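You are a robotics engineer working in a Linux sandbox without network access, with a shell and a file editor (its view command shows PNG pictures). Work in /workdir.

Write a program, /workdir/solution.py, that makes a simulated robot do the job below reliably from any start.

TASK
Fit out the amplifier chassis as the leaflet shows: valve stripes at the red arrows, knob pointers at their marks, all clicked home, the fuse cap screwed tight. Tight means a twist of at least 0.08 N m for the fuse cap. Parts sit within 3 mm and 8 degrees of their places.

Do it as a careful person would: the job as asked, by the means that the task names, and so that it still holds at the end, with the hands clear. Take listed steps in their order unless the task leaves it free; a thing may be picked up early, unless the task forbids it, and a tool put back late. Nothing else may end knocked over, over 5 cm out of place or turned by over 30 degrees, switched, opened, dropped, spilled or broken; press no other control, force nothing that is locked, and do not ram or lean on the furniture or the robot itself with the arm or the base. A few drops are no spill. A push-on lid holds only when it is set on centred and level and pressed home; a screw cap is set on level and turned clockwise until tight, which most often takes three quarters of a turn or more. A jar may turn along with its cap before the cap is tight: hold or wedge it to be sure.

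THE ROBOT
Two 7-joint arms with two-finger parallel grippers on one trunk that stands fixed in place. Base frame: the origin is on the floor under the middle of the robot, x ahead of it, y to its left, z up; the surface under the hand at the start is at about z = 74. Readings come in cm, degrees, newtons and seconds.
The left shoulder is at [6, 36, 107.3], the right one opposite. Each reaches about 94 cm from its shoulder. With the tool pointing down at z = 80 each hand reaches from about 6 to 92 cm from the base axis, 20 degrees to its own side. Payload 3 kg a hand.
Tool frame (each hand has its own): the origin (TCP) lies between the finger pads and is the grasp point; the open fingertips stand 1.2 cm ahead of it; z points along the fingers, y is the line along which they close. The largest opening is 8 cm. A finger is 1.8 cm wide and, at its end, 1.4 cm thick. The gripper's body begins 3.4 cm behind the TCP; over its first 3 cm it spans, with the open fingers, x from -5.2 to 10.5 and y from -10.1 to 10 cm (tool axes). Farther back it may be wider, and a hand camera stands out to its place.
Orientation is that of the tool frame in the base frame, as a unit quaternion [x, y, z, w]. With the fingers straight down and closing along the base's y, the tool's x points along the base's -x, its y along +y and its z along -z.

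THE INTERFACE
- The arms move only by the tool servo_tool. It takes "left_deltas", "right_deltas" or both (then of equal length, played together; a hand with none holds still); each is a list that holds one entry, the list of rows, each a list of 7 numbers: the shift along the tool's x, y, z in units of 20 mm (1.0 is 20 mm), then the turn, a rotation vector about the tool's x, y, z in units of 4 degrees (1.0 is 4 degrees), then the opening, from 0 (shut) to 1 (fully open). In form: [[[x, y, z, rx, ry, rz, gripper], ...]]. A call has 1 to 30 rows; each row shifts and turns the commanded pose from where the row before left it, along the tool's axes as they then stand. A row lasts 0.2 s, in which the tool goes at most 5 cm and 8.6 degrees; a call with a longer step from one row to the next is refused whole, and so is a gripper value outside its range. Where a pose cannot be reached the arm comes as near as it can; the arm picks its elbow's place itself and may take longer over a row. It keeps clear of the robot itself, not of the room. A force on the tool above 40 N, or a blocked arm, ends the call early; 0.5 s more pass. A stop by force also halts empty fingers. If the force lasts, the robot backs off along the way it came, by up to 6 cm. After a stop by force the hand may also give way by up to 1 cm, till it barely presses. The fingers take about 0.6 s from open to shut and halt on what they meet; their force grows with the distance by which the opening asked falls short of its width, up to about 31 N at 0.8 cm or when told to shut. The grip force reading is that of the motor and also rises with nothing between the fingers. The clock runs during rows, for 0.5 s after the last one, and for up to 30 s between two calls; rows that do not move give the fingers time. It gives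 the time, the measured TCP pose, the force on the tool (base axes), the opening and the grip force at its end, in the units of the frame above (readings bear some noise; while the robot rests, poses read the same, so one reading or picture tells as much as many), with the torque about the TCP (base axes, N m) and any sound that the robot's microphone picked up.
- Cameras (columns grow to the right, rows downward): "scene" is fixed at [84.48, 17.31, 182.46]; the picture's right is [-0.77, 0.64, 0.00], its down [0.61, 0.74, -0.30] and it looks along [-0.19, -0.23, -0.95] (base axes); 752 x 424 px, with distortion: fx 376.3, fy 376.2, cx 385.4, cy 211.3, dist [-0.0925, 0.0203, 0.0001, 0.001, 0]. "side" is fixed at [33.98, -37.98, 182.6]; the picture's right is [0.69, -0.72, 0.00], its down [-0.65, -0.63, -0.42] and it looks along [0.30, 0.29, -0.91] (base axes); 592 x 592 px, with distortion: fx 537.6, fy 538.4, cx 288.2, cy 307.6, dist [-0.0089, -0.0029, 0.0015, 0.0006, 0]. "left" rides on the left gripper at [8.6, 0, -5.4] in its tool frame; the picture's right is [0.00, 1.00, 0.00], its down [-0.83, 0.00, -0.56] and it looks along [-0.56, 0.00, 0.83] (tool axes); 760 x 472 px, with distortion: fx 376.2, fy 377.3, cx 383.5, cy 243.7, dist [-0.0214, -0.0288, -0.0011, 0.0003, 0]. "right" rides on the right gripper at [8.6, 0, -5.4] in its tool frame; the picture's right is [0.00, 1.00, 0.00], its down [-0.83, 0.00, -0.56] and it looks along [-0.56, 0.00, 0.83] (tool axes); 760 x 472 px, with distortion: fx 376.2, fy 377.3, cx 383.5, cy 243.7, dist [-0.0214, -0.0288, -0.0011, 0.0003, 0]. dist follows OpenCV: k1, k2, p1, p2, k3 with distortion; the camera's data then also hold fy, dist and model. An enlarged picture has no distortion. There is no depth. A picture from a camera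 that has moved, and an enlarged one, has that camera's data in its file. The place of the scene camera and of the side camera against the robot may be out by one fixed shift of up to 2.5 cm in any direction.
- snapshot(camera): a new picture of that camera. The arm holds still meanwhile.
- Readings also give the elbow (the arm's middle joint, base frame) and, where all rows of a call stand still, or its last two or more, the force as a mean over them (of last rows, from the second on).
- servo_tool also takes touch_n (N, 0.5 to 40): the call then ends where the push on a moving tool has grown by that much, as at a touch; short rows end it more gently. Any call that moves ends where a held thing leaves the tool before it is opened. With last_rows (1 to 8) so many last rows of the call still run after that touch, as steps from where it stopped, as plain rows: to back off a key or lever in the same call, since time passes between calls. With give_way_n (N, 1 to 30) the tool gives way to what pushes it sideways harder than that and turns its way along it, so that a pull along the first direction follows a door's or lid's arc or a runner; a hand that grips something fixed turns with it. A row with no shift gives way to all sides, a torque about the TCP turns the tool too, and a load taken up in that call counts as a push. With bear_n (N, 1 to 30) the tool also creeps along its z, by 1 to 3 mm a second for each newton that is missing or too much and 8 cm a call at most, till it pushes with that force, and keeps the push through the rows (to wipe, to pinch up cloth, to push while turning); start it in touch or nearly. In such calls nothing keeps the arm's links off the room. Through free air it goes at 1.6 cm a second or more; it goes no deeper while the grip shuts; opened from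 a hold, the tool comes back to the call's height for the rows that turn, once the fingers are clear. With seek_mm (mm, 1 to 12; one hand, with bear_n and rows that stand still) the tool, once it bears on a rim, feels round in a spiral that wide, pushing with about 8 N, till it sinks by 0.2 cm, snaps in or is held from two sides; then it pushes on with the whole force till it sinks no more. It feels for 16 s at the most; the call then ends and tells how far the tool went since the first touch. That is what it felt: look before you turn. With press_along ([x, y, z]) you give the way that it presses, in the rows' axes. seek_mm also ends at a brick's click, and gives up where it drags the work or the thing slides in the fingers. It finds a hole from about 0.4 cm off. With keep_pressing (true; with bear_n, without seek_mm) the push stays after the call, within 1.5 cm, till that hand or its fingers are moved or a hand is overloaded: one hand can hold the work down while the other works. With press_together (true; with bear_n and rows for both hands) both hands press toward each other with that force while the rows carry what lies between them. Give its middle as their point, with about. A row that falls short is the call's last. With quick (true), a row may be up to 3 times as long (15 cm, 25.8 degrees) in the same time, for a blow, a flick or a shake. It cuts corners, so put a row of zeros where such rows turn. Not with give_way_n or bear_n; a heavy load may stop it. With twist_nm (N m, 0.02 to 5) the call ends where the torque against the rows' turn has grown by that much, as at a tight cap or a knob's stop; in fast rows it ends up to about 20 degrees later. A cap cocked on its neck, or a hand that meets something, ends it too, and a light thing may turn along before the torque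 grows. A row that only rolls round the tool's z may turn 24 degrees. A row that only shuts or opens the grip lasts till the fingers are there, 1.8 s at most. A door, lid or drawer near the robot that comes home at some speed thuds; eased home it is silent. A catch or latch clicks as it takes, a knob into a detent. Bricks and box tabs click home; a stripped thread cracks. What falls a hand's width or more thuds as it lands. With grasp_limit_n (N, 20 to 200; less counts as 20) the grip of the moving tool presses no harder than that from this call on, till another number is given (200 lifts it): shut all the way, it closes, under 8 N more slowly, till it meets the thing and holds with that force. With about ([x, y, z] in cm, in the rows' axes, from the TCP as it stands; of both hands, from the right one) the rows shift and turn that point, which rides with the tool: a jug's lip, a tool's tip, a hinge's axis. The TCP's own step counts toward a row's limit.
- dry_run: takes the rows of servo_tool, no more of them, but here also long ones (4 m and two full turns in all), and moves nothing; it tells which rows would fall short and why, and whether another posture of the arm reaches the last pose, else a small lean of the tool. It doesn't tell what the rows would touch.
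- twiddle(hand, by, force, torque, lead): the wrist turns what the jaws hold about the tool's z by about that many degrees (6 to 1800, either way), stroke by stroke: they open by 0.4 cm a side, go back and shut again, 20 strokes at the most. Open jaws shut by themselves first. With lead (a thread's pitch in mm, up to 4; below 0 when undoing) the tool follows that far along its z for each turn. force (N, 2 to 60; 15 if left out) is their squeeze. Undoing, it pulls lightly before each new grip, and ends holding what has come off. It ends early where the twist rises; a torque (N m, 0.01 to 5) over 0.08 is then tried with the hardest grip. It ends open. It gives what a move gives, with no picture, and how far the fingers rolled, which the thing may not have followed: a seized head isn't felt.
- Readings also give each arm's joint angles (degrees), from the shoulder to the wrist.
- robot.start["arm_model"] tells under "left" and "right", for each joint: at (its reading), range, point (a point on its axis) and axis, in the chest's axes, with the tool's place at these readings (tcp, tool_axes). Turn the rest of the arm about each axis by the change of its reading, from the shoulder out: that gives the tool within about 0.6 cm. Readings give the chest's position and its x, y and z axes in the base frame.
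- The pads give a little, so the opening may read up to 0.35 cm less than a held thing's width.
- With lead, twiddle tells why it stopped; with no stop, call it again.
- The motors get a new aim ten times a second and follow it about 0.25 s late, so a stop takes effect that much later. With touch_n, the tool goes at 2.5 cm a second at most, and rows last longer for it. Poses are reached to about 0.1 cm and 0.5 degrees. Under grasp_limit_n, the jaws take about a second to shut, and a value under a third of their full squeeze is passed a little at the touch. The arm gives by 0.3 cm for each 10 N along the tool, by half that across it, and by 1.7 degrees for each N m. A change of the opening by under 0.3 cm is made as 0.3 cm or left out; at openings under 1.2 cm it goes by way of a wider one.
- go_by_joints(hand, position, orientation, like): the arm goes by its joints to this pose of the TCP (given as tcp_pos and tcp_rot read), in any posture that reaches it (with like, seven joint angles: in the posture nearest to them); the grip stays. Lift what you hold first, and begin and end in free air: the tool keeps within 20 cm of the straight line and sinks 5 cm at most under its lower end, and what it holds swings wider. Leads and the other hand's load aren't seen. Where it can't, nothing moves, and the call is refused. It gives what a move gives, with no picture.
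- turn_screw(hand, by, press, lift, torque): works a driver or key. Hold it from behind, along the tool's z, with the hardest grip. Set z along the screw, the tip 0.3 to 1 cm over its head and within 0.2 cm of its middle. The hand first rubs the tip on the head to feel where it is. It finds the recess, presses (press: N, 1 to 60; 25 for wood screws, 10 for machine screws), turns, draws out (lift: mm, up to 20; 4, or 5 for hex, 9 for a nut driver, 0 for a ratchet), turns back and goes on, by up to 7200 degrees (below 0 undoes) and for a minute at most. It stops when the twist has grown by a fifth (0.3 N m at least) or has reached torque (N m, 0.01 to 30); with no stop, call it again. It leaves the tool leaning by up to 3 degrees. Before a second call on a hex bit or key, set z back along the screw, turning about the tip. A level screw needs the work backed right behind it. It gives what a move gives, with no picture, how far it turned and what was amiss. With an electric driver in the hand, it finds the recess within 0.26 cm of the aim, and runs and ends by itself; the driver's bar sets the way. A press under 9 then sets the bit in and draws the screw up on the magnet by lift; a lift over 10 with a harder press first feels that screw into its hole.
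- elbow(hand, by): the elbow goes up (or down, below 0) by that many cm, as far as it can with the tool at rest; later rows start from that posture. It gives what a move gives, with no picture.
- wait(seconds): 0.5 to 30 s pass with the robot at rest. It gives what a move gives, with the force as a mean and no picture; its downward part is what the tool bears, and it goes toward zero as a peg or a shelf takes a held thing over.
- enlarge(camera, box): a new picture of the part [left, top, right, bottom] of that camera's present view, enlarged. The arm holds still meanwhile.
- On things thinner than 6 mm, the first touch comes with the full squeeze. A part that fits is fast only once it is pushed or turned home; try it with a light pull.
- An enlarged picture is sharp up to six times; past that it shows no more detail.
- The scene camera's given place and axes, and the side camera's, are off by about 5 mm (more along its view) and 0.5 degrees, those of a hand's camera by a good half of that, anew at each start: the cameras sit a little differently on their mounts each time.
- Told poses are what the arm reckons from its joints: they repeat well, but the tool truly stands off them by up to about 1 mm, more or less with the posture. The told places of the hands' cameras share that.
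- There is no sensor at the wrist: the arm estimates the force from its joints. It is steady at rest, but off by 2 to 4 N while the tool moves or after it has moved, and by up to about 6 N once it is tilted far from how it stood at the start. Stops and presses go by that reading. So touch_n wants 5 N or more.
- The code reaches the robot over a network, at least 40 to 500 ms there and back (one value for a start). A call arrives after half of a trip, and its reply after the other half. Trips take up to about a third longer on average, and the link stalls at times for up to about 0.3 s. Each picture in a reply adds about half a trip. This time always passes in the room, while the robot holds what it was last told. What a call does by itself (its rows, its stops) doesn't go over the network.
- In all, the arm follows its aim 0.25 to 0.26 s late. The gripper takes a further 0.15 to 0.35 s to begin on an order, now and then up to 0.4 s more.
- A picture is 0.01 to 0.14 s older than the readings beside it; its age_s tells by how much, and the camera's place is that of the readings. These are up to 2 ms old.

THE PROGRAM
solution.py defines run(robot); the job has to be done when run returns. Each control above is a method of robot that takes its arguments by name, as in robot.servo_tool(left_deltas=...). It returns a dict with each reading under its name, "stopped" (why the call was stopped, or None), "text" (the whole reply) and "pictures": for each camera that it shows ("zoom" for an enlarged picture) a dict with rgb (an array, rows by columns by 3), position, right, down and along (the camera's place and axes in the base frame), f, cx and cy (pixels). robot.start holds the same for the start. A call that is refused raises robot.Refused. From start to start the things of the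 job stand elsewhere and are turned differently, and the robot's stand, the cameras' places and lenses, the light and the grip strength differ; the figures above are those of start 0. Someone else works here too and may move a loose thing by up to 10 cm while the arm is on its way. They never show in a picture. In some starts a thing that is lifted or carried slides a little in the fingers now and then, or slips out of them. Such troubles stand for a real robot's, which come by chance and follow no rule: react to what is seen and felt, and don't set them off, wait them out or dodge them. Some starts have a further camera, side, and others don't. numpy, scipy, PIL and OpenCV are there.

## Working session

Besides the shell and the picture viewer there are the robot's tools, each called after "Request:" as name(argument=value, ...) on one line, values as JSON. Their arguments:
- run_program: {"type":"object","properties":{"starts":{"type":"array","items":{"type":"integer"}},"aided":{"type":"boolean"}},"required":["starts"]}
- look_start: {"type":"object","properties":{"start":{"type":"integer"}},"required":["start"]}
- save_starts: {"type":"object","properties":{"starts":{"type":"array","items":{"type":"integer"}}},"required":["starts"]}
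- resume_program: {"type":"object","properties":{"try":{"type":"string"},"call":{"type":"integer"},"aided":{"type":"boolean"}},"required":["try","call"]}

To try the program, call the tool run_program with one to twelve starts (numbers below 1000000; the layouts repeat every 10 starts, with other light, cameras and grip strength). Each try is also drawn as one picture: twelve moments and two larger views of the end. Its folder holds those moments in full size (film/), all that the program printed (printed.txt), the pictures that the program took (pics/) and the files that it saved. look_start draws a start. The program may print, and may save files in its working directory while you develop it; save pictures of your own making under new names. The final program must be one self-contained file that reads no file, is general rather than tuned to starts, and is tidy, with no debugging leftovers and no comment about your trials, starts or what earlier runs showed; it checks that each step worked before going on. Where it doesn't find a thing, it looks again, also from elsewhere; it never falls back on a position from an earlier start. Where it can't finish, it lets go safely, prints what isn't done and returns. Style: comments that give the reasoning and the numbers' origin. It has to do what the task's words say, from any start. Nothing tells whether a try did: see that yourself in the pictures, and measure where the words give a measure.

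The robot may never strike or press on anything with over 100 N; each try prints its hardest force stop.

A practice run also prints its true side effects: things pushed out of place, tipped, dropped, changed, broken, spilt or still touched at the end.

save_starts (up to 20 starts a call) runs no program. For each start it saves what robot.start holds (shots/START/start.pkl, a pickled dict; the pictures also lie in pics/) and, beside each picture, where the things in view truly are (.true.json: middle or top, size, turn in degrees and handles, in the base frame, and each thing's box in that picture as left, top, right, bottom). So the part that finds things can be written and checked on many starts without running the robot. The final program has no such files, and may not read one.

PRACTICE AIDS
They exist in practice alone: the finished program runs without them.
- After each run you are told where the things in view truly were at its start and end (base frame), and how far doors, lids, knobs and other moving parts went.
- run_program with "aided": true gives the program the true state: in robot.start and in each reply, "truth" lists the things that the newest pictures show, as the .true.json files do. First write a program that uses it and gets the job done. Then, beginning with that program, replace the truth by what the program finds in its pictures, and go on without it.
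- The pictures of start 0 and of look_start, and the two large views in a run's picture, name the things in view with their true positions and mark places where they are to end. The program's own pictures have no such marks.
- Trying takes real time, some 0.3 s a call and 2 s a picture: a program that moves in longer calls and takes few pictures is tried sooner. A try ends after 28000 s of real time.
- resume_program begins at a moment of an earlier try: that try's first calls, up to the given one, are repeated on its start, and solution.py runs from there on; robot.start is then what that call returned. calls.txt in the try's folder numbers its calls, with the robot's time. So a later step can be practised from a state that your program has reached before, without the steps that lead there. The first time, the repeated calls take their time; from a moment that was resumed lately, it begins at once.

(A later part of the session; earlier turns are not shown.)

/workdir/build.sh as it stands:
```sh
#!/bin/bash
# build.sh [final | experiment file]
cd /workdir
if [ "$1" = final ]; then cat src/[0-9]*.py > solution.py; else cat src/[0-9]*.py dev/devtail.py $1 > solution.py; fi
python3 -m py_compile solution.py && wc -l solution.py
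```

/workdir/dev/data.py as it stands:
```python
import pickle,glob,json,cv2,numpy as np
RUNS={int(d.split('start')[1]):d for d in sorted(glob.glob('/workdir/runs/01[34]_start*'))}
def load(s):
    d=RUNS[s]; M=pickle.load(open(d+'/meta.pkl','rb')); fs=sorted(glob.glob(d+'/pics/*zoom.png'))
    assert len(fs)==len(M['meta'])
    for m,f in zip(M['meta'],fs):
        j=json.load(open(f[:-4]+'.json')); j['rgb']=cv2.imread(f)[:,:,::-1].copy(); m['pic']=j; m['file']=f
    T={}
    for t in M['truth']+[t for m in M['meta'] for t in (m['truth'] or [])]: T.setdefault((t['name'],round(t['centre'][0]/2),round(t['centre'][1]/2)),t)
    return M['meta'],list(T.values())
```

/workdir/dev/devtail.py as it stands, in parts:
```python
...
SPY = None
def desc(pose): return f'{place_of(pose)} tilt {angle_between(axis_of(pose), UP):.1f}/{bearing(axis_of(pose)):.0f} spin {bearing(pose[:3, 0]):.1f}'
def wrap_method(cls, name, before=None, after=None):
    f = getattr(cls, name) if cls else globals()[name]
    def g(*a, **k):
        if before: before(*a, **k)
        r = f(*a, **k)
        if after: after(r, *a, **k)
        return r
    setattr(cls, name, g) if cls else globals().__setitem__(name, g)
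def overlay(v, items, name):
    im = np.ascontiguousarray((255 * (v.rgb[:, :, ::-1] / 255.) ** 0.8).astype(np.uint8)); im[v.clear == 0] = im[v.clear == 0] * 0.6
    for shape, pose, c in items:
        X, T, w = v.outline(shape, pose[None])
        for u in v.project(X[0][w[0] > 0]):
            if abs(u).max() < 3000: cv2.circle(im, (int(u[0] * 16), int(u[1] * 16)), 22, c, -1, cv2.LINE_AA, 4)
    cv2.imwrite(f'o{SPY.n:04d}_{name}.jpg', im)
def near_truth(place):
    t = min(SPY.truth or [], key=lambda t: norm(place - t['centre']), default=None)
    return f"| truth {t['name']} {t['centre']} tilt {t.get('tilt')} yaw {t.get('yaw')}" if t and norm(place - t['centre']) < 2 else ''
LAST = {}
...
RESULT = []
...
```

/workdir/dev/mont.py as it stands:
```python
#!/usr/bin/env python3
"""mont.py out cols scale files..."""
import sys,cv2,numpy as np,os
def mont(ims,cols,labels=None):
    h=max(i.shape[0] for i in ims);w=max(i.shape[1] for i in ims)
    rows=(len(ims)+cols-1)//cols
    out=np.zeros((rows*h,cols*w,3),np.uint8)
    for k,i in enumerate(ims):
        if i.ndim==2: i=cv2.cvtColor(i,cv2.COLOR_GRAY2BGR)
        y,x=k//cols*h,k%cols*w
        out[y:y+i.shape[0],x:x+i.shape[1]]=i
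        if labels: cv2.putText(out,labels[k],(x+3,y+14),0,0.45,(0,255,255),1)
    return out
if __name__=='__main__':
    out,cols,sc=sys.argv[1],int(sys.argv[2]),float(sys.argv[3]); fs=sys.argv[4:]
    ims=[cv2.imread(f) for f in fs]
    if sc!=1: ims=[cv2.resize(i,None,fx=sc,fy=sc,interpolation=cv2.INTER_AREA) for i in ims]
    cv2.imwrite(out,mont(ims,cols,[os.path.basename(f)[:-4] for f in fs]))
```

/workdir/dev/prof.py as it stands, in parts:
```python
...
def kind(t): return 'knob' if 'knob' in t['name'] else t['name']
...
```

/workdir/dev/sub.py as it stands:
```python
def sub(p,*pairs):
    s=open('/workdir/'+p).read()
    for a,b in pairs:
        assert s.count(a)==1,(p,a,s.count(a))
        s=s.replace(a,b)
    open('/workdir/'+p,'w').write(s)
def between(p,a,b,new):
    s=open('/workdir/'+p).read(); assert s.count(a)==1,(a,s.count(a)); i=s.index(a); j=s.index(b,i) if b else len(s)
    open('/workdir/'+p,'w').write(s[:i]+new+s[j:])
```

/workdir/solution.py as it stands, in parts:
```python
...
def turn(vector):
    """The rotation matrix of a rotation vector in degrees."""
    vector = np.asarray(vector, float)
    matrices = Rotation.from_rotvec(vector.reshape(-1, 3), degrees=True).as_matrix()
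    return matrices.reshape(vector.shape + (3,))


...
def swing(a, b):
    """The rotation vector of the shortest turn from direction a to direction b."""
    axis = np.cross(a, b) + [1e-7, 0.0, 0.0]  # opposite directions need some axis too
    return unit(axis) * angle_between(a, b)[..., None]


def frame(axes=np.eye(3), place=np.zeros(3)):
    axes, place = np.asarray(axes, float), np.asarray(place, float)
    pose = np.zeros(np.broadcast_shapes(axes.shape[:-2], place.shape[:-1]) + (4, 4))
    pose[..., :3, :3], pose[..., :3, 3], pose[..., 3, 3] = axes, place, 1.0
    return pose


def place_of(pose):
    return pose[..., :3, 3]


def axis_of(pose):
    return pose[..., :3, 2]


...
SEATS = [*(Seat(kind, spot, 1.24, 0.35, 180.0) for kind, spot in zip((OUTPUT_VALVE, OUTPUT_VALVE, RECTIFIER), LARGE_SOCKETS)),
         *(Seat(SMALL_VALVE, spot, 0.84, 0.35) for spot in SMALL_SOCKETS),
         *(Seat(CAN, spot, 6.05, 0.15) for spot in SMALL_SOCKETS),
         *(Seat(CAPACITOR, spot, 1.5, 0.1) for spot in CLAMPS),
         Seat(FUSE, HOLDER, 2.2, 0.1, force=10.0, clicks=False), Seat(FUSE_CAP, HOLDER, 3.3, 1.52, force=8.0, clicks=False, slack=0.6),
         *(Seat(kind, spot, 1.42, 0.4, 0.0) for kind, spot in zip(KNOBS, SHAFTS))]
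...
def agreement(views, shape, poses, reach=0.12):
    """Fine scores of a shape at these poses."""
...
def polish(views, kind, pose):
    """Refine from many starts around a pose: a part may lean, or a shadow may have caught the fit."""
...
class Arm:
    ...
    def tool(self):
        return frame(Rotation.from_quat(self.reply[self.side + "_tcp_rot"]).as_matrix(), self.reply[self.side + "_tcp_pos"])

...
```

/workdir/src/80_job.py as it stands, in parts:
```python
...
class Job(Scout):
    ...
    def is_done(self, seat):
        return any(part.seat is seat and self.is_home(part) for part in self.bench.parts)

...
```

```bash
cd /workdir && cat src/70_scout.py src/80_job.py
```

```text
# ---------------------------------------------------------------------------------------------
# Getting about and looking.  One arm works at a time; the other waits at its home.
# ---------------------------------------------------------------------------------------------

TABLE = np.array([68.0, 0.0, 74.0])      # a point on the table, in the middle of what both arms reach


def seen_from(arm, target, azimuth, slant):
    """A liking for lines of sight with that slant, that far to the side of the one from the shoulder."""
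    wish = np.cos(np.radians(slant)) * UP - np.sin(np.radians(slant)) * heading(bearing(target - arm.shoulder) + azimuth)
    return lambda rays: -angle_between(rays, wish) / 6.0


def unlike(views, part):
    """A liking for lines of sight that are slanted, far from those of the views taken, and show a lying part's ends."""
    taken = [place_of(view.camera) - part.place for view in views]
    ends = 4.0 * (part.kind.topsy and part.tilt > 45.0)
    return lambda rays: (np.min([np.full(len(rays), 65.0)] + [angle_between(rays, ray) for ray in taken], axis=0) / 14.0
                         - np.abs(angle_between(rays, UP) - 36.0) / 20.0 + ends * np.abs(rays @ axis_of(part.pose)).clip(0.0, 0.55))


class Scout:
    def __init__(self, robot):
        self.arms = [Arm(robot, "left"), Arm(robot, "right")]
        # Until the chassis is found, this stands for things of any height that may be on the table.
        self.bench = Bench(frame(place=TABLE + (MAT_HEIGHT + CHASSIS_HEIGHT) * UP))
        self.bench.fixed += 13.0

    def travel(self, arm, goal):
        room = Room(self.bench, arm.load)
        for mover, pose in [(other, other.home) for other in self.arms if other is not arm] + [(arm, goal)]:
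            for attempt in range(4):  # a row that falls short is a call's last
                if mover.is_at(pose):
                    break
                if mover.wound or attempt == 2:
                    mover.unwind()
                if why := mover.follow(room.route(mover, pose)):
                    raise Mishap(f"the {mover.side} arm was stopped on its way: {why}", place_of(mover.tool))
        if not arm.is_at(goal):
            raise Mishap(f"the {arm.side} arm doesn't reach {place_of(goal).round()}")

    def look(self, arms, target, width, distance, liking, part=None):
        """A picture of a point, or of the part there, from the best place that a hand can get to."""
        room = Room(self.bench, part)
        azimuth, slant, farther = grid(np.arange(0, 360, 15), np.arange(8, 58, 7), [0, 5, 10]).T
        choices = []
        for arm in arms:
            tools = arm.viewpoints(target, azimuth, slant, distance + farther)
            eyes = place_of(tools @ arm.lens)
            way = norm(place_of(tools) - place_of(arm.tool)) / 40.0 + angle_between(tools[:, :3, 0], arm.tool[:3, 0]) / 180.0
            costs = 2.0 * arm.posture(tools)[0] + 0.15 * farther + way - liking(unit(eyes - target))
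            if part:
                costs += 6.0 * room.hidden(part.kind.hull(part.pose)[::5], eyes)
            costs[room.shortfall(arm, tools) > -1.0] = np.inf
            choices.append((costs.min(), arm, tools[costs.argmin()]))
        cost, arm, tool = min(choices, key=lambda choice: choice[0])
        if np.isinf(cost):
            return []
        self.travel(arm, tool)
        return [arm.picture(target, width)]

    def arm_for(self, point):
        return min(self.arms, key=lambda arm: norm(point - arm.shoulder))

    def locate(self):
        """Find the chassis in wide pictures; then fit it, and the cameras' mounts, in close ones."""
        for azimuth, arm in itertools.product((0.0, 40.0, -40.0), self.arms):
            target = TABLE + [0.0, 8.0 * arm.sign, 5.0]
            chassis = find_chassis(self.look([arm], target, 200.0, 42.0, seen_from(arm, target, azimuth, 25.0)), TABLE)
            if chassis is None:
                continue
            self.bench.move_chassis(chassis)
            views = []
            for arm in sorted(self.arms, key=lambda other: other is not arm):
                target = place_of(chassis) + [0.0, 4.0 * arm.sign, 0.0]
                # Only views from different distances tell an error along the camera's axis from one of height.
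                for side, slant, distance in ((65, 36, 21), (0, 8, 42), (0, 45, 32), (-65, 36, 21)):
                    views += self.look([arm], target, 30.0, distance, seen_from(arm, target, side, slant))
            for view in views:
                self.bench.mask(view)
            chassis = calibrate(views, chassis, self.arms)
            if all(sight_chassis(view, chassis) is not None for view in views):
                return self.bench.move_chassis(chassis)
        raise Mishap("the chassis is nowhere to be seen")

    def survey(self, slant=22.0):
        """Picture the table around the chassis, patch by patch and from two sides, and map it."""
        middle, views, wide = place_of(self.bench.chassis), [], []
        for arm in sorted(self.arms, key=lambda arm: arm.is_at(arm.home)):
            patches = [(-21, 9), (-21, 27), (-21, 44), (-4, 44), (-4, 27), (13, 27), (13, 44)]
            targets = [middle + [x, y * arm.sign, -3.8] for x, y in patches]
            for side, order in ((45.0, targets), (-45.0, targets[::-1])):
                for target in order:
                    views += self.look([arm], target, 36.0, 38.0, seen_from(arm, target, side, slant))
            target = middle + [0.0, 12.0 * arm.sign, 0.0]
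            wide += self.look([arm], target, 200.0, 42.0, seen_from(arm, target, 0.0, slant + 3.0))
        self.bench.find_furniture(views + wide)
        self.bench.find_anew(views, middle + [-4.0, 0.0, 0.0], (27.0, 55.0))

    def search_near(self, point):
        """Look around a point for the parts that are missing, also on the chassis."""
        target, arm, views = np.r_[point[:2], self.bench.supports()[cells_of(point)] + 1.0], self.arm_for(point), []
        for side, slant in ((60, 29), (0, 8), (0, 36), (-60, 29)):
            views += self.look([arm], target, 42.0, 36.0, seen_from(arm, target, side, slant))
        self.bench.find_anew(views, target, (14.7, 14.7))

    def study(self, part, views=()):
        """Look at a part closely, from more sides until its pose and its right end are sure and its mark is read."""
        kind, views = part.kind, list(views)
        part.marked, sure = False, False
        for count in range(2, 6):
            for _ in range(count - len(views)):
                views += self.look(self.arms, part.place, kind.length + 8.0, 20.0, unlike(views, part), part)
            for view in views:
                self.bench.mask(view, part)
            flips = (0.0, 180.0) if kind.topsy and not part.seat else (0.0,)
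            poses = np.array([polish(views, kind, part.pose @ frame(turn([flip, 0.0, 0.0]))) for flip in flips])
            scores = agreement(views, kind.shape, poses)
            sure = scores.max() > SURE and (part.seat or self.bench.possible(kind, poses)[scores.argmax()])
            if sure:
                self.bench.put(part, self.bench.settle(views, kind, poses[scores.argmax()]))
                if len(flips) > 1 and np.ptp(scores) < 0.06:
                    continue
                if not kind.mark or part.tilt > 45.0:
                    break
                if (pose := read_mark(views, kind, part.pose)) is not None:
                    part.pose, part.marked = pose, True
                    break
            elif count > 2:
                break
        if not sure:
            raise lost(part, "isn't where it was")


# ---------------------------------------------------------------------------------------------
# The job
# ---------------------------------------------------------------------------------------------

MOVES = 10               # tries for one seat; a lying part takes three moves when all goes well
TOUCH = 7.0              # a push that counts as a touch; the force reading drifts by up to 4 N
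PRESS = 33.0             # push fits take up to 30 N, and the arm backs off at 40
# Where a part is tried, around its aim, if it meets a rim.
PROBES = np.r_[np.zeros((1, 3)), 0.12 * heading(np.arange(0.0, 360.0, 60.0)), 0.24 * heading(np.arange(18.0, 360.0, 36.0))]


def squared(hold, endwise):
    """A part's pose in the tool's frame once the pads have centred it and, by its sides, turned it flat to them."""
    along = axis_of(hold) * [1, endwise, 1]
    return frame(turn(swing(axis_of(hold), along)) @ hold[:3, :3], place_of(hold) * [1, 0, 1])


class Job(Scout):

    # ---- taking and leaving

    def approach(self, part, move):
        """Come down around a part, after a last look at it from just above, and shut the fingers."""
        arm, kind = move.arm, part.kind
        rise = kind.hull(part.pose)[:, 2].max() + 1.5 - carry(move.start, fingers(move.opening))[:, 2].min()
        hover = shifted(move.start, max(rise, 3.5) * UP)
        arm.aperture = move.opening
        self.travel(arm, hover)
        view = arm.picture(part.place, kind.length + 6.0)
        self.bench.mask(view, part)
        pose, score = best_fit([view], kind.shape, part.pose[None], doubt((0.15, 0.15, 0.03), 0.5), (0.3, 0.2, 0.12))
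        if score < SURE or norm(place_of(pose) - part.place) > 0.25:
            pose = part.pose
            self.study(part)
            if norm(place_of(pose) - part.place) > 0.2 or angle_between(axis_of(pose), axis_of(part.pose)) > 5.0:
                raise Mishap(f"the {kind.name} has moved")
            self.travel(arm, hover)
        start = shifted(move.start, place_of(pose) - place_of(move.pose))
        arm.glide(shifted(start, 3.0 * UP))
        if arm.glide(start, 0.3, touch_n=TOUCH) and arm.tool[2, 3] > start[2, 3] + 0.35:
            raise lost(part, "or something next to it is in the fingers' way")
        arm.grip(0.0)
        endwise = move.width == kind.length
        if abs(arm.opening - move.width) > 0.5 + 0.2 * endwise or arm.opening < kind.radius:  # the pads give by up to 0.35 cm
            arm.grip(move.opening)
            raise lost(part, "isn't between the fingers as it should be")
        arm.load, arm.hold = part, squared(np.linalg.inv(arm.tool) @ pose, endwise)

    def lift(self, arm, opening):
        part = arm.load
        if arm.glide(shifted(arm.tool, 1.6 * UP), 0.4, touch_n=20.0):
            self.let_go(arm, opening)
            raise lost(part, "didn't come up freely")
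        part.seat, part.fast = None, False

    def aim(self, arm, goal, lift, seat=None):
        """Hold the part that high over its goal, going by a picture of it in the fingers.

        Gives the tool's pose for the goal itself.  Where the chassis shows in the same picture,
        the errors of the arm and of the camera's mount drop out.
        """
        kind = arm.load.kind
        self.travel(arm, shifted(goal @ np.linalg.inv(arm.hold), lift * UP))
        view = arm.picture(place_of(arm.tool @ arm.hold) - 0.25 * kind.length * UP, kind.length + 9.0)
        pose, score = fit_held(view, kind, arm.tool @ arm.hold)
        arm.hold = np.linalg.inv(arm.tool) @ pose
        if seat:
            self.bench.mask(view, arm.load)
            view.hide(kind.hull(pose))
            if (chassis := sight_chassis(view, self.bench.chassis)) is None:
                raise Moved("the chassis isn't where it was")
            goal = chassis @ np.linalg.inv(self.bench.chassis) @ goal
        return goal @ np.linalg.inv(arm.hold)

    def let_go(self, arm, opening):
        """Open the fingers and rise until they are clear of the part."""
        part, arm.load = arm.load, None
        self.bench.put(part, arm.tool @ arm.hold)
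        arm.grip(opening)
        rise = part.kind.hull(part.pose)[:, 2].max() + 1.5 - carry(arm.tool, fingers(opening))[:, 2].min()
        arm.glide(shifted(arm.tool, max(rise, 3.5) * UP), 1.0)

    def put_down(self, arm, goal, opening):
        tool = self.aim(arm, goal, 1.5)
        # Short rows keep the touch light, although the stop takes effect 0.25 s late.
        arm.glide(shifted(tool, -0.9 * UP), 0.085, touch_n=5.0)
        self.let_go(arm, opening)

    def put_aside(self, arm):
        """Put down what the hand holds, in any way in which it will rest."""
        if (goal := Room(self.bench, arm.load).rest_for(arm)) is None:
            raise Mishap(f"there is no room to put down the {arm.load.kind.name}")
        self.put_down(arm, goal, min(arm.opening + 2.0, 8.0))

    # ---- fitting

    def press(self, arm, tool, seat):
        """Push the part straight down, lightly until it is well in its seat.  Tells whether it went home."""
        deep = shifted(tool, 1.1 * UP)
        if arm.tool[2, 3] > deep[2, 3] + 0.4 and arm.glide(deep, 0.1, touch_n=TOUCH):
            return False
        # The arm gives by 0.03 cm for each N, so it has to aim that much deeper.
        arm.glide(shifted(tool, -1.5 * UP), 0.11, touch_n=PRESS if seat.clicks else TOUCH)
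        return arm.heard("snap") if seat.clicks else arm.tool[2, 3] < tool[2, 3] + 0.5

    def insert(self, arm, goal, seat):
        """Try the part at its aim and then around it.  It is lifted in between, as sliding on a rim would tilt it."""
        mouth = seat.mouth - seat.depth
        tool = self.aim(arm, goal, mouth + 1.3, seat)
        for probe in PROBES:
            arm.glide(shifted(tool, probe + (mouth + 0.45) * UP), 0.5)
            if self.press(arm, shifted(tool, probe), seat):
                return
            arm.glide(frame(arm.tool[:3, :3], [*arm.tool[:2, 3], tool[2, 3] + mouth + 0.7]), 0.5)
        raise Mishap(f"the {seat.kind.name} didn't go into its seat")

    def screw_on(self, arm):
        """Turn the cap until the twist has twice in a row reached nearly twice what is asked for."""
        part, start, stops = arm.load, arm.tool, 0
        arm.load = None
        for _ in range(30):  # the thread takes about two turns, or 16 strokes
            arm.reply = arm.robot.twiddle(hand=arm.side, by=45.0, force=15.0, torque=0.15, lead=1.5)
            stops = stops + 1 if "twist" in (arm.reply["stopped"] or "") else 0
            arm.aperture = arm.opening
            start[2, 3] = arm.tool[2, 3]
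            arm.glide(start)
            if stops == 2:
                break
        arm.load = part
        return stops == 2

    def install(self, arm, goal, move):
        part, seat = arm.load, move.seat
        if part.seat:  # it only has to be turned, set upright or pressed
            tool = goal @ np.linalg.inv(arm.hold)
            arm.glide(frame(tool[:3, :3], [*tool[:2, 3], arm.tool[2, 3]]), 0.5)
            part.fast = part.fast and not arm.heard("pop")
            part.fast = self.press(arm, tool, seat) or part.fast
        else:
            self.insert(arm, goal, seat)
            part.fast = True
        if seat.kind is FUSE_CAP:
            part.fast = self.screw_on(arm)
        self.let_go(arm, move.opening)
        if not (part.fast and seat.kind is FUSE_CAP):  # black on black, it is better felt than seen
            self.study(part, [arm.picture(part.place, part.kind.length + 6.0)])

    def is_home(self, part):
        """Whether a part is fast and well within the 0.3 cm and 8 degrees that are asked for."""
        if not part.fast:
            return False
        error = np.linalg.inv(part.seat.pose(self.bench.chassis)) @ part.pose
        return (norm(error[:2, 3]) < 0.25 and abs(error[2, 3]) < 0.4 and part.tilt < part.seat.lean
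                and (not part.kind.mark or part.marked and abs(bearing(error[:3, 0])) < 5.0))

    def is_done(self, seat):
        return any(part.seat is seat and self.is_home(part) for part in self.bench.parts)

    def choose(self, seat):
        """The part for a seat and its next move, or else a move that gets a neighbour out of its way."""
        parts = ([part for part in self.bench.parts if part.seat is seat]
                 or [part for part in self.bench.parts if part.kind is seat.kind and not part.seat])
        if not parts:
            raise Missing(f"no {seat.kind.name} is to be seen")
        part = min(parts, key=lambda part: Planner(self.bench, self.arms, part, seat).effort())
        if not part.seat:
            self.study(part)
        if move := Planner(self.bench, self.arms, part, seat).best():
            return part, move
        neighbours = [other for other in self.bench.parts if other is not part and not other.seat and norm(other.place - part.place) < 15.0]
        for other in sorted(neighbours, key=lambda other: Planner(self.bench, self.arms, part, seat, other).effort() + 0.1 * norm(other.place - part.place)):
            self.study(other)
            if move := Planner(self.bench, self.arms, other, next(s for s in SEATS if s.kind is other.kind)).away_from(part.place):
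                return other, move
        raise Mishap(f"the {part.kind.name} can't be taken")

    def advance(self, seat):
        """Make one move that brings a part nearer to this seat."""
        part, move = self.choose(seat)
        goal = move.end @ np.linalg.inv(move.start) @ move.pose
        self.approach(part, move)
        if not (move.seat and part.seat is move.seat):
            self.lift(move.arm, move.opening)
        if move.seat:
            self.install(move.arm, goal, move)
        else:
            self.put_down(move.arm, goal, move.opening)

    def recover(self, mishap):
        """Get the hands free, and find again whatever has gone astray."""
        for arm in self.arms:
            if arm.load:
                self.put_aside(arm)
        if isinstance(mishap, Moved):
            self.locate()
        if isinstance(mishap, (Missing, Moved)):
            self.survey()
        elif mishap.place is not None:
            self.search_near(mishap.place)

    def attempt(self, step, *arguments):
        """Take a step, and if it goes wrong put things in order again, as far as that can be done."""
        for _ in range(4):
            try:
                return step(*arguments)
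            except Mishap as mishap:
                print(f"Trouble: {mishap}.")
                step, arguments = self.recover, [mishap]

    def fit(self, seat):
        covered = [other for other in SEATS[:SEATS.index(seat)] if other.spot == seat.spot]
        for _ in range(MOVES):
            if self.is_done(seat) or not all(map(self.is_done, covered)) or any(arm.load for arm in self.arms):
                break
            self.attempt(self.advance, seat)

    def inspect(self):
        """Look again at each part that shows: fitting its neighbours may have disturbed it."""
        for part in sorted(self.bench.parts, key=lambda part: -part.place[1]):
            if part.fast and part.kind not in (SMALL_VALVE, FUSE, FUSE_CAP):
                self.attempt(self.study, part)

    def finish(self):
        """Bring both hands clear of the work, and tell what isn't done."""
        for arm in self.arms:
            if arm.load:
                self.attempt(self.put_aside, arm)
            self.attempt(self.travel, arm, arm.home)
        for number, seat in enumerate(SEATS, 1):
            if not self.is_done(seat):
                print(f"Not done: step {number}, the {seat.kind.name}.")


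def run(robot):
    job = Job(robot)
    try:
        job.locate()
        job.survey()
        for _ in range(3):
            for seat in SEATS:
                job.fit(seat)
            job.inspect()
            if all(map(job.is_done, SEATS)):
                break
    except Mishap as mishap:
        print(f"Trouble: {mishap}.")
    job.finish()
```

```bash
cd /workdir && cat dev/devtail.py dev/log.sh dev/sub.py dev/env.py
```

```text
# ================= DEV =================
import time, pickle, traceback, os
np.set_printoptions(precision=2, suppress=True, linewidth=220)
class Spy:
    def __init__(s, robot): s.r = robot; s.start = robot.start; s.Refused = robot.Refused; s.n = 0; s.clock = 0; s.truth = robot.start.get('truth')
    def __getattr__(s, name):
        f = getattr(s.r, name)
        def call(**kw):
            r = f(**kw); s.n += 1; s.clock = r.get('clock', s.clock); s.truth = r.get('truth') or s.truth
            if name != 'enlarge':
                side = kw.get('hand') or ('left' if 'left_deltas' in kw else 'right')
                extra = [l[:200] for l in r['text'].split('\n') if l and not l.startswith(('left_', 'right_', 'chest', 'clock', 'left joints', 'right joints'))]
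                how = {k: v for k, v in kw.items() if 'deltas' not in k and k != 'press_along'}
                if extra or how or VERBOSE: print(f'    #{s.n} t={s.clock:.0f} {side[0]} {how or ""} p={r[side + "_tcp_pos"]} F={r[side + "_ft_force"]} o={r[side + "_opening"]} g={r[side + "_grip_force"]}', *extra, flush=True)
            return r
        return call
VERBOSE = False
SPY = None
def desc(pose): return f'{place_of(pose)} tilt {angle_between(axis_of(pose), UP):.1f}/{bearing(axis_of(pose)):.0f} spin {bearing(pose[:3, 0]):.1f}'
def wrap_method(cls, name, before=None, after=None):
    f = getattr(cls, name) if cls else globals()[name]
    def g(*a, **k):
        if before: before(*a, **k)
        r = f(*a, **k)
        if after: after(r, *a, **k)
        return r
    setattr(cls, name, g) if cls else globals().__setitem__(name, g)
def overlay(v, items, name):
    im = np.ascontiguousarray((255 * (v.rgb[:, :, ::-1] / 255.) ** 0.8).astype(np.uint8)); im[v.clear == 0] = im[v.clear == 0] * 0.6
    for shape, pose, c in items:
        X, T, w = v.outline(shape, pose[None])
        for u in v.project(X[0][w[0] > 0]):
            if abs(u).max() < 3000: cv2.circle(im, (int(u[0] * 16), int(u[1] * 16)), 22, c, -1, cv2.LINE_AA, 4)
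    cv2.imwrite(f'o{SPY.n:04d}_{name}.jpg', im)
def near_truth(place):
    t = min(SPY.truth or [], key=lambda t: norm(place - t['centre']), default=None)
    return f"| truth {t['name']} {t['centre']} tilt {t.get('tilt')} yaw {t.get('yaw')}" if t and norm(place - t['centre']) < 2 else ''
LAST = {}
def _pic(v, arm, *a): LAST['view'] = v; LAST.setdefault('views', []).append(v); del LAST['views'][:-40]
wrap_method(Arm, 'picture', after=_pic)
def _held(pose, view, kind, guess):
    d = np.linalg.inv(view.tool) @ pose; g = np.linalg.inv(view.tool) @ guess; sc = agreement([view], kind.shape, pose[None])[0]
    print(f'  held #{SPY.n} score {sc:.2f} shift {place_of(d) - place_of(g)} turn {swing(axis_of(g), axis_of(d))} hold {place_of(d)} world {place_of(pose)}', near_truth(place_of(pose)))
    overlay(view, [(kind.shape, guess, (0, 0, 255)), (kind.shape, pose, (0, 255, 0))], 'held')
wrap_method(None, 'fit_held', after=_held)
def _sight(pose, view, ch):
    wire = CHASSIS.wire[view.shows(carry(ch, CHASSIS.wire[:, :3]))]
    print(f'  chassis #{SPY.n} n {len(wire)}', None if pose is None else (place_of(pose) - place_of(ch), round(float(agreement([view], Flat([wire]), pose[None])[0]), 2) if len(wire) else 0))
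    if pose is None: overlay(view, [(CHASSIS, ch, (0, 0, 255))], 'chassis')
wrap_method(None, 'sight_chassis', after=_sight)
def _study0(job, part, views=()): LAST['n'] = SPY.n; LAST['pose'] = part.pose; LAST['k'] = LAST['views'][-1] if LAST.get('views') else None; LAST['given'] = list(views)
def _study(r, job, part, views=()):
    V = LAST['views']; V = LAST['given'] + V[(V.index(LAST['k']) + 1 if LAST['k'] in V else 0):]
    sc = agreement(V, part.kind.shape, part.pose[None])[0]
    print(f'  study #{LAST["n"]}-{SPY.n} {part.kind.name} views {len(V)} score {sc:.2f} {desc(part.pose)} marked {part.marked} moved {part.place - place_of(LAST["pose"])}',
          f'off seat {part.place - place_of(part.seat.pose(job.bench.chassis))}' if part.seat else '', near_truth(part.place))
    if sc < 0.6:
        for i, v in enumerate(V): overlay(v, [(part.kind.shape, part.pose, (0, 255, 0))], f'study{i}')
wrap_method(Scout, 'study', _study0, _study)
def _appr(job, part, m):
    lean = lambda T: angle_between(axis_of(T), -UP)
    print(f'  move #{SPY.n} {m.arm.side} cost {m.cost:.1f} lean {lean(m.start):.0f}/{lean(m.end):.0f} w {m.width:.1f} op {m.opening:.1f} from {place_of(m.start)} to {place_of(m.end)}', 'SEAT' if m.seat else '')
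wrap_method(Job, 'approach', _appr, lambda r, job, part, m: print(f'  gripped #{SPY.n} o={m.arm.opening} hold {place_of(m.arm.hold)}'))
_bf = best_fit
def best_fit(views, shape, guesses, prior, reaches, tolerance=0.12):
    r = _bf(views, shape, guesses, prior, reaches, tolerance)
    if reaches == (0.3, 0.2, 0.12) and len(views) == 1:
        print(f'  hover #{SPY.n} score {r[1]:.2f} shift {place_of(r[0]) - place_of(guesses[0])}')
        if r[1] < 0.6: overlay(views[0], [(shape, r[0], (0, 255, 0))], 'hover')
    return r
wrap_method(Job, 'fit', lambda job, seat: print(f'=== {SEATS.index(seat)} {seat.kind.name} #{SPY.n} t={SPY.clock:.0f} real={time.time() - T0:.0f}', flush=True),
            lambda r, job, seat: RESULT.append(r))
def _anew(r, b, *a):
    print(f'found {len(b.parts)} #{SPY.n} t={SPY.clock:.0f} real={time.time() - T0:.0f} chassis {desc(b.chassis)} holders {len(b.holders)}')
    for p in b.parts:
        if not p.seat: print('     ', p.kind.name, desc(p.pose), near_truth(p.place))
wrap_method(Bench, 'find_anew', after=_anew)
RESULT = []
_run = run
def run(robot):
    global SPY, T0
    SPY, T0 = Spy(robot), time.time()
    try: (globals().get('experiment') or _run)(SPY)
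    except Exception: traceback.print_exc(); print(traceback.format_exc())
    print('RESULT', ''.join('+' if r else '-' for r in RESULT), f't={SPY.clock:.0f} real={time.time() - T0:.0f} calls={SPY.n}')
#!/bin/bash
# log.sh run [from to]  - condensed log
grep -v "^      [a-z]" runs/$1/printed.txt | sed 's/ stops so far: [0-9]*, the hardest at [0-9]* N//' | grep -v "^    #.*g=[0-9.]*$" | sed 's/stopped in row 5 (.* hand): it sank and bears again.*/SANK/; s/the [a-z]* tool went since the first touch/went/; s/stopped in row [0-9]* (.* hand): the force on the tool changed by as much.*/TOUCH/; s/{.seek_mm.: \([0-9.]*\), .bear_n.: \([0-9.]*\)}/seek\1,\2/; s/| truth [a-z ]*/| /; s/; the commanded pose.*//; s/array//; s/hand out of reach, approached as far as the arm can/REACH/; s/  */ /g; s/ marked False//' | cut -c1-${W:-210} | awk -v a=${2:-0} -v b=${3:-99999} '{ if (match($0,/#[0-9]+/)) n=substr($0,RSTART+1,RLENGTH-1)+0; if (n>=a && n<=b) print }'
def sub(p,*pairs):
    s=open('/workdir/'+p).read()
    for a,b in pairs:
        assert s.count(a)==1,(p,a,s.count(a))
        s=s.replace(a,b)
    open('/workdir/'+p,'w').write(s)
def between(p,a,b,new):
    s=open('/workdir/'+p).read(); assert s.count(a)==1,(a,s.count(a)); i=s.index(a); j=s.index(b,i) if b else len(s)
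    open('/workdir/'+p,'w').write(s[:i]+new+s[j:])
import sys,glob,time; sys.path.insert(0,'/workdir/dev')
from data import load,RUNS
from mont import mont
for f in sorted(glob.glob('/workdir/src/[0-9]*.py')): exec(compile(open(f).read(),f,'exec'))
class FakeArm:
    def __init__(s,side): s.side=side; s.mount=np.eye(4); s.white=np.ones(3); s.tool=None
def views_of(s):
    M,T=load(s); arms={k:FakeArm(k) for k in('left','right')}; V=[]
    for m in M:
        v=View(m['pic'],arms[m['side']],m['target']); v.tag=m['tag']; v.tool=m['tool']; v.file=m['file']; v.target=m['target']
        for sg in(-1,1): v.hide(carry(m['tool'],np.r_[corners((-1.1,1.1),(sg*3.9,sg*5.6),(1.35,-1)),corners((-1.3,1.3),(sg*3.9,sg*7),(-3.5,-2))]))
        V.append(v)
    return V,T,arms
def draw(v,items,gain=1.0):
    im=np.ascontiguousarray((255*np.clip(v.rgb[:,:,::-1]*gain/255.,0,1)**0.8).astype(np.uint8))
    for shape,pose,*c in items:
        X,T,w=v.outline(shape,pose[None])
        for u in v.project(X[0][w[0]>0]):
            if abs(u).max()<3000: cv2.circle(im,(int(u[0]*16),int(u[1]*16)),20,c[0] if c else (0,255,0),-1,cv2.LINE_AA,4)
    return im
def crop(v,im,X,cm,size=260):
    u=v.project(np.array([X]))[0]; h=cm*v.f/norm(X-place_of(v.camera))/2; k=size/(2*h)
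    return cv2.warpAffine(im,np.array([[k,0,-(u[0]-h)*k],[0,k,-(u[1]-h)*k]]),(size,size),flags=cv2.INTER_AREA if k<1 else cv2.INTER_CUBIC)
import os; DEBUG=os.environ.get('DEBUG')
```

```bash
cd /workdir && python3 - <<'EOF'
exec(open('dev/sub.py').read())
between('dev/devtail.py','def _held(pose','wrap_method(None, \'fit_held\'','''def keep(v, name, **more):
    pickle.dump(dict(side=v.arm.side, tool=v.tool, mount=v.arm.mount, white=v.arm.white, told=v.told, f=v.f, centre=v.centre, scale=v.scale, opening=v.arm.opening, n=SPY.n, truth=SPY.truth, **more), open(f'k{SPY.n:04d}_{name}.pkl', 'wb'))
def _held(r, view, kind, guess):
    pose, sc = r
    d = np.linalg.inv(view.tool) @ pose; g = np.linalg.inv(view.tool) @ guess
    wide = polish([view], kind, guess); w = np.linalg.inv(view.tool) @ wide; ws = agreement([view], kind.shape, wide[None])[0]
    print(f'  held #{SPY.n} score {sc:.2f} shift {place_of(d) - place_of(g)} turn {swing(axis_of(g), axis_of(d)).round(1)} wide {ws:.2f} {place_of(w) - place_of(g)} {swing(axis_of(g), axis_of(w)).round(1)} at {place_of(pose)}', near_truth(place_of(pose)))
    overlay(view, [(kind.shape, guess, (0, 0, 255)), (kind.shape, pose, (0, 255, 0))], 'held')
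    keep(view, 'held', kind=kind.name, guess=guess)
''')
sub('dev/devtail.py',
("""lambda r, job, seat: RESULT.append(r))""", """_fitted)"""),
("""wrap_method(Job, 'fit', lambda job, seat: print(""", """class Abort(Exception): pass
def _fitted(r, job, seat):
    LAST['job'] = job
    if not job.is_done(seat):
        LAST['failed'] = LAST.get('failed', 0) + 1; print('SEAT FAILED', SEATS.index(seat))
        if LAST['failed'] > ABORT[0]: raise Abort
def _rec(job, m):
    LAST['job'] = job; LAST['troubles'] = LAST.get('troubles', 0) + 1
    if LAST['troubles'] > ABORT[1] or time.time() - T0 > ABORT[2]: raise Abort
ABORT = [1, 22, 4500]
wrap_method(Job, 'recover', _rec)
wrap_method(Arm, 'unwind', lambda arm: print(f'  unwind #{SPY.n} {arm.side}', arm.reply[arm.side + '_joint angles']))
def _press(r, job, arm, tool, seat): print(f'  press #{SPY.n} ok {r} above {arm.tool[2, 3] - tool[2, 3]:.2f} off {(place_of(arm.tool) - place_of(tool))[:2]}')
wrap_method(Job, 'press', after=_press)
def _ref(r, job, part, m):
    print(f'  gripped #{SPY.n} o={m.arm.opening} hold {place_of(m.arm.hold)}')
wrap_method(Job, 'fit', lambda job, seat: job.is_done(seat) or print("""),
("""lambda r, job, part, m: print(f'  gripped #{SPY.n} o={m.arm.opening} hold {place_of(m.arm.hold)}'))""","""lambda *a: _ref(*a))"""),
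("""    print('RESULT', ''.join('+' if r else '-' for r in RESULT), f't""","""    job = LAST.get('job')
    print('RESULT', job and ''.join('+' if job.is_done(s) else '-' for s in SEATS), 'troubles', LAST.get('troubles', 0), f't"""),
("""    except Exception: traceback.print_exc(); print(traceback.format_exc())""","""    except Abort: print('ABORTED')
    except Exception: print(traceback.format_exc())"""),
("""    sc = agreement(V, part.kind.shape, part.pose[None])[0]
""","""    sc, fl = agreement(V, part.kind.shape, np.array([part.pose, part.pose @ frame(turn([180.0, 0, 0]))]))
"""),
("""score {sc:.2f} {desc(part.pose)} marked""","""score {sc:.2f}{f"/{fl:.2f}" if part.kind.topsy else ""} {desc(part.pose)} marked"""),
)
EOF
./build.sh && python3 -c "
import pyflakes.api,sys" 2>/dev/null && python3 -m pyflakes solution.py | head; export OMP_NUM_THREADS=1; timeout 500 python3 dev/t2.py 2>&1 | tail -20; cat dev/t2.py | head -40
```

```text
1967 solution.py
8 small valve [-0.25 17.63 -3.53] [-0.95  0.3  -0.  ]
   f 0.31 it 75.13 body 0.18 strain 0.00 lean 0 roll 0 w 5.7 op 7.7 cost 14.3 [-0.25 17.63 -2.93]
   f 0.31 it 75.13 body 0.18 strain 0.00 lean 0 roll 0 w 5.7 op 6.5 cost 15.8 [-0.25 17.63 -2.93]
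   f 0.03 it 74.85 body 1.83 strain 0.00 lean 19 roll 0 w 5.7 op 6.5 cost 17.0 [-0.25 17.82 -2.96]
3 output valve [13.29 24.12 -2.99] [ 0.04 -1.   -0.03]
   f 0.09 it 0.82 body 1.69 strain 0.91 lean 17 roll 17 w 2.8 op 3.6 cost 32.5 [12.79 24.04 -1.31]
   f -0.08 it 3.17 body 1.69 strain 0.91 lean 17 roll 17 w 2.8 op 4.8 cost 31.0 [12.79 24.04 -1.31]
   f -0.09 it 0.69 body 1.12 strain 0.63 lean 20 roll 20 w 2.8 op 3.6 cost 32.5 [12.69 24.04 -1.34]
5 output valve [13.59 23.94 -2.97] [-0.01 -1.   -0.03]
   f 1.06 it 76.83 body 2.73 strain 0.80 lean 1 roll 0 w 2.8 op 4.8 cost 31.0 [13.59 23.9  -1.22]
   f 1.06 it 76.83 body 2.73 strain 0.80 lean 1 roll 0 w 2.8 op 3.6 cost 32.5 [13.59 23.9  -1.22]
   f 1.06 it 76.83 body 2.73 strain 1.29 lean 1 roll 0 w 2.8 op 4.8 cost 31.0 [13.59 23.9  -1.22]
6 output valve [ 3.74 23.38 -3.03] [-0.08 -1.   -0.02]
   f 0.54 it 2.28 body 0.56 strain 0.20 lean 7 roll 7 w 2.8 op 3.6 cost 32.5 [ 3.69 20.18 -1.37]
   f 0.47 it 76.32 body 0.56 strain 0.20 lean 7 roll 7 w 2.8 op 4.8 cost 31.0 [ 3.69 20.18 -1.37]
   f 0.70 it 76.55 body 0.37 strain 0.04 lean 4 roll 3 w 2.8 op 4.8 cost 31.0 [ 3.59 20.19 -1.36]
8 screening can [ 11.56 -22.98  -3.11] [-0.01  1.    0.  ]
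   f 0.74 it 75.56 body 2.40 strain 0.37 lean 0 roll 0 w 6.5 op 7.3 cost 15.8 [ 11.56 -22.98  -2.51]
   f 0.74 it 75.56 body 2.40 strain 0.37 lean 0 roll 0 w 6.5 op 8.0 cost 14.3 [ 11.56 -22.98  -2.51]
   f 0.44 it 75.26 body 2.10 strain 0.38 lean 0 roll 0 w 6.5 op 7.3 cost 15.5 [ 11.56 -22.98  -2.81]
exec(open("/workdir/dev/plan_t.py").read().rsplit("if __name__",1)[0])
np.set_printoptions(precision=2,suppress=True,linewidth=200)
ims=[]
for s,at in ((0,(3.7,24.7)),(9,(3.9,23.2)),(3,(3.7,25.5)),(5,(-0.9,18)),(8,(-0.3,17.6)),(3,(13.3,24.1)),(5,(13.6,23.9)),(6,(3.7,23.4)),(8,(11.6,-23))):
    B=world(s); c=place_of(B.chassis); p=min(B.parts,key=lambda p:norm((p.place-c)[:2]-at))
    if p.kind is SMALL_VALVE: B.parts=[q for q in B.parts if q is p or 'valve' not in q.kind.name]
    if p.kind is OUTPUT_VALVE: B.parts=[q for q in B.parts if q is p or q.kind is not OUTPUT_VALVE]
    arms=[Arm(R,'left'),Arm(R,'right')]; P=Planner(B,arms,p,SEATS[0]); g=P.grasps; room=P.room
    tools=(P.pose@g.poses).reshape(-1,4,4); op=np.broadcast_to(g.openings,g.poses.shape[:2]).ravel(); gi=np.arange(len(tools))%len(g.costs)
    lean,roll=angle_between(axis_of(tools),-UP),np.abs(angle_between(tools[:,:3,1],UP)-90); m=(lean<61)&(roll<31); tools,op,gi,lean,roll=tools[m],op[m],gi[m],lean[m],roll[m]
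    it=np.zeros(MAP_SIZE,np.float32); raise_over(it,p.kind,p.pose)
    F=carry(tools,fingers(op)); Bd=carry(tools,BODY)
    f=(F[...,2]-room.grown[...,0][cells_of(F)]).min(1); fi=(F[...,2]-it[cells_of(F)]).min(1); b=(Bd[...,2]-room.grown[...,1][cells_of(Bd)]).min(1)-0.1
    st=np.min([np.maximum(a.posture(tools)[0],a.posture(shifted(tools,7*UP))[0]) for a in arms],0)
    w=np.minimum(np.minimum(f,fi),b)-100*~np.isfinite(st); print(s,p.kind.name,p.place-c,axis_of(p.pose))
    for k in np.argsort(-w)[:3]: print('   f %.2f it %.2f body %.2f strain %.2f lean %.0f roll %.0f w %.1f op %.1f cost %.1f'%(f[k],fi[k],b[k],st[k],lean[k],roll[k],g.widths[gi[k]],op[k],g.costs[gi[k]]),place_of(tools[k])-c)
    k=w.argmax(); H=np.maximum(room.heights,it); i,j=cells_of(p.place); im=cv2.applyColorMap(((H[i-60:i+60,j-60:j+60]-74)*28).clip(0,255).astype(np.uint8),cv2.COLORMAP_JET); im=cv2.resize(im,None,fx=3,fy=3,interpolation=0)
    for X in np.r_[F[k][F[k][:,2]<place_of(tools[k])[2]+0.5],Bd[k][:68]]: u=((X[:2]-CORNER)/CELL-[i-60,j-60]+0.5)*3; cv2.circle(im,(int(u[1]),int(u[0])),1,(255,255,255),-1)
    ims.append(im[::-1,::-1].copy())
cv2.imwrite('pics/a.png',mont(ims,5))
```

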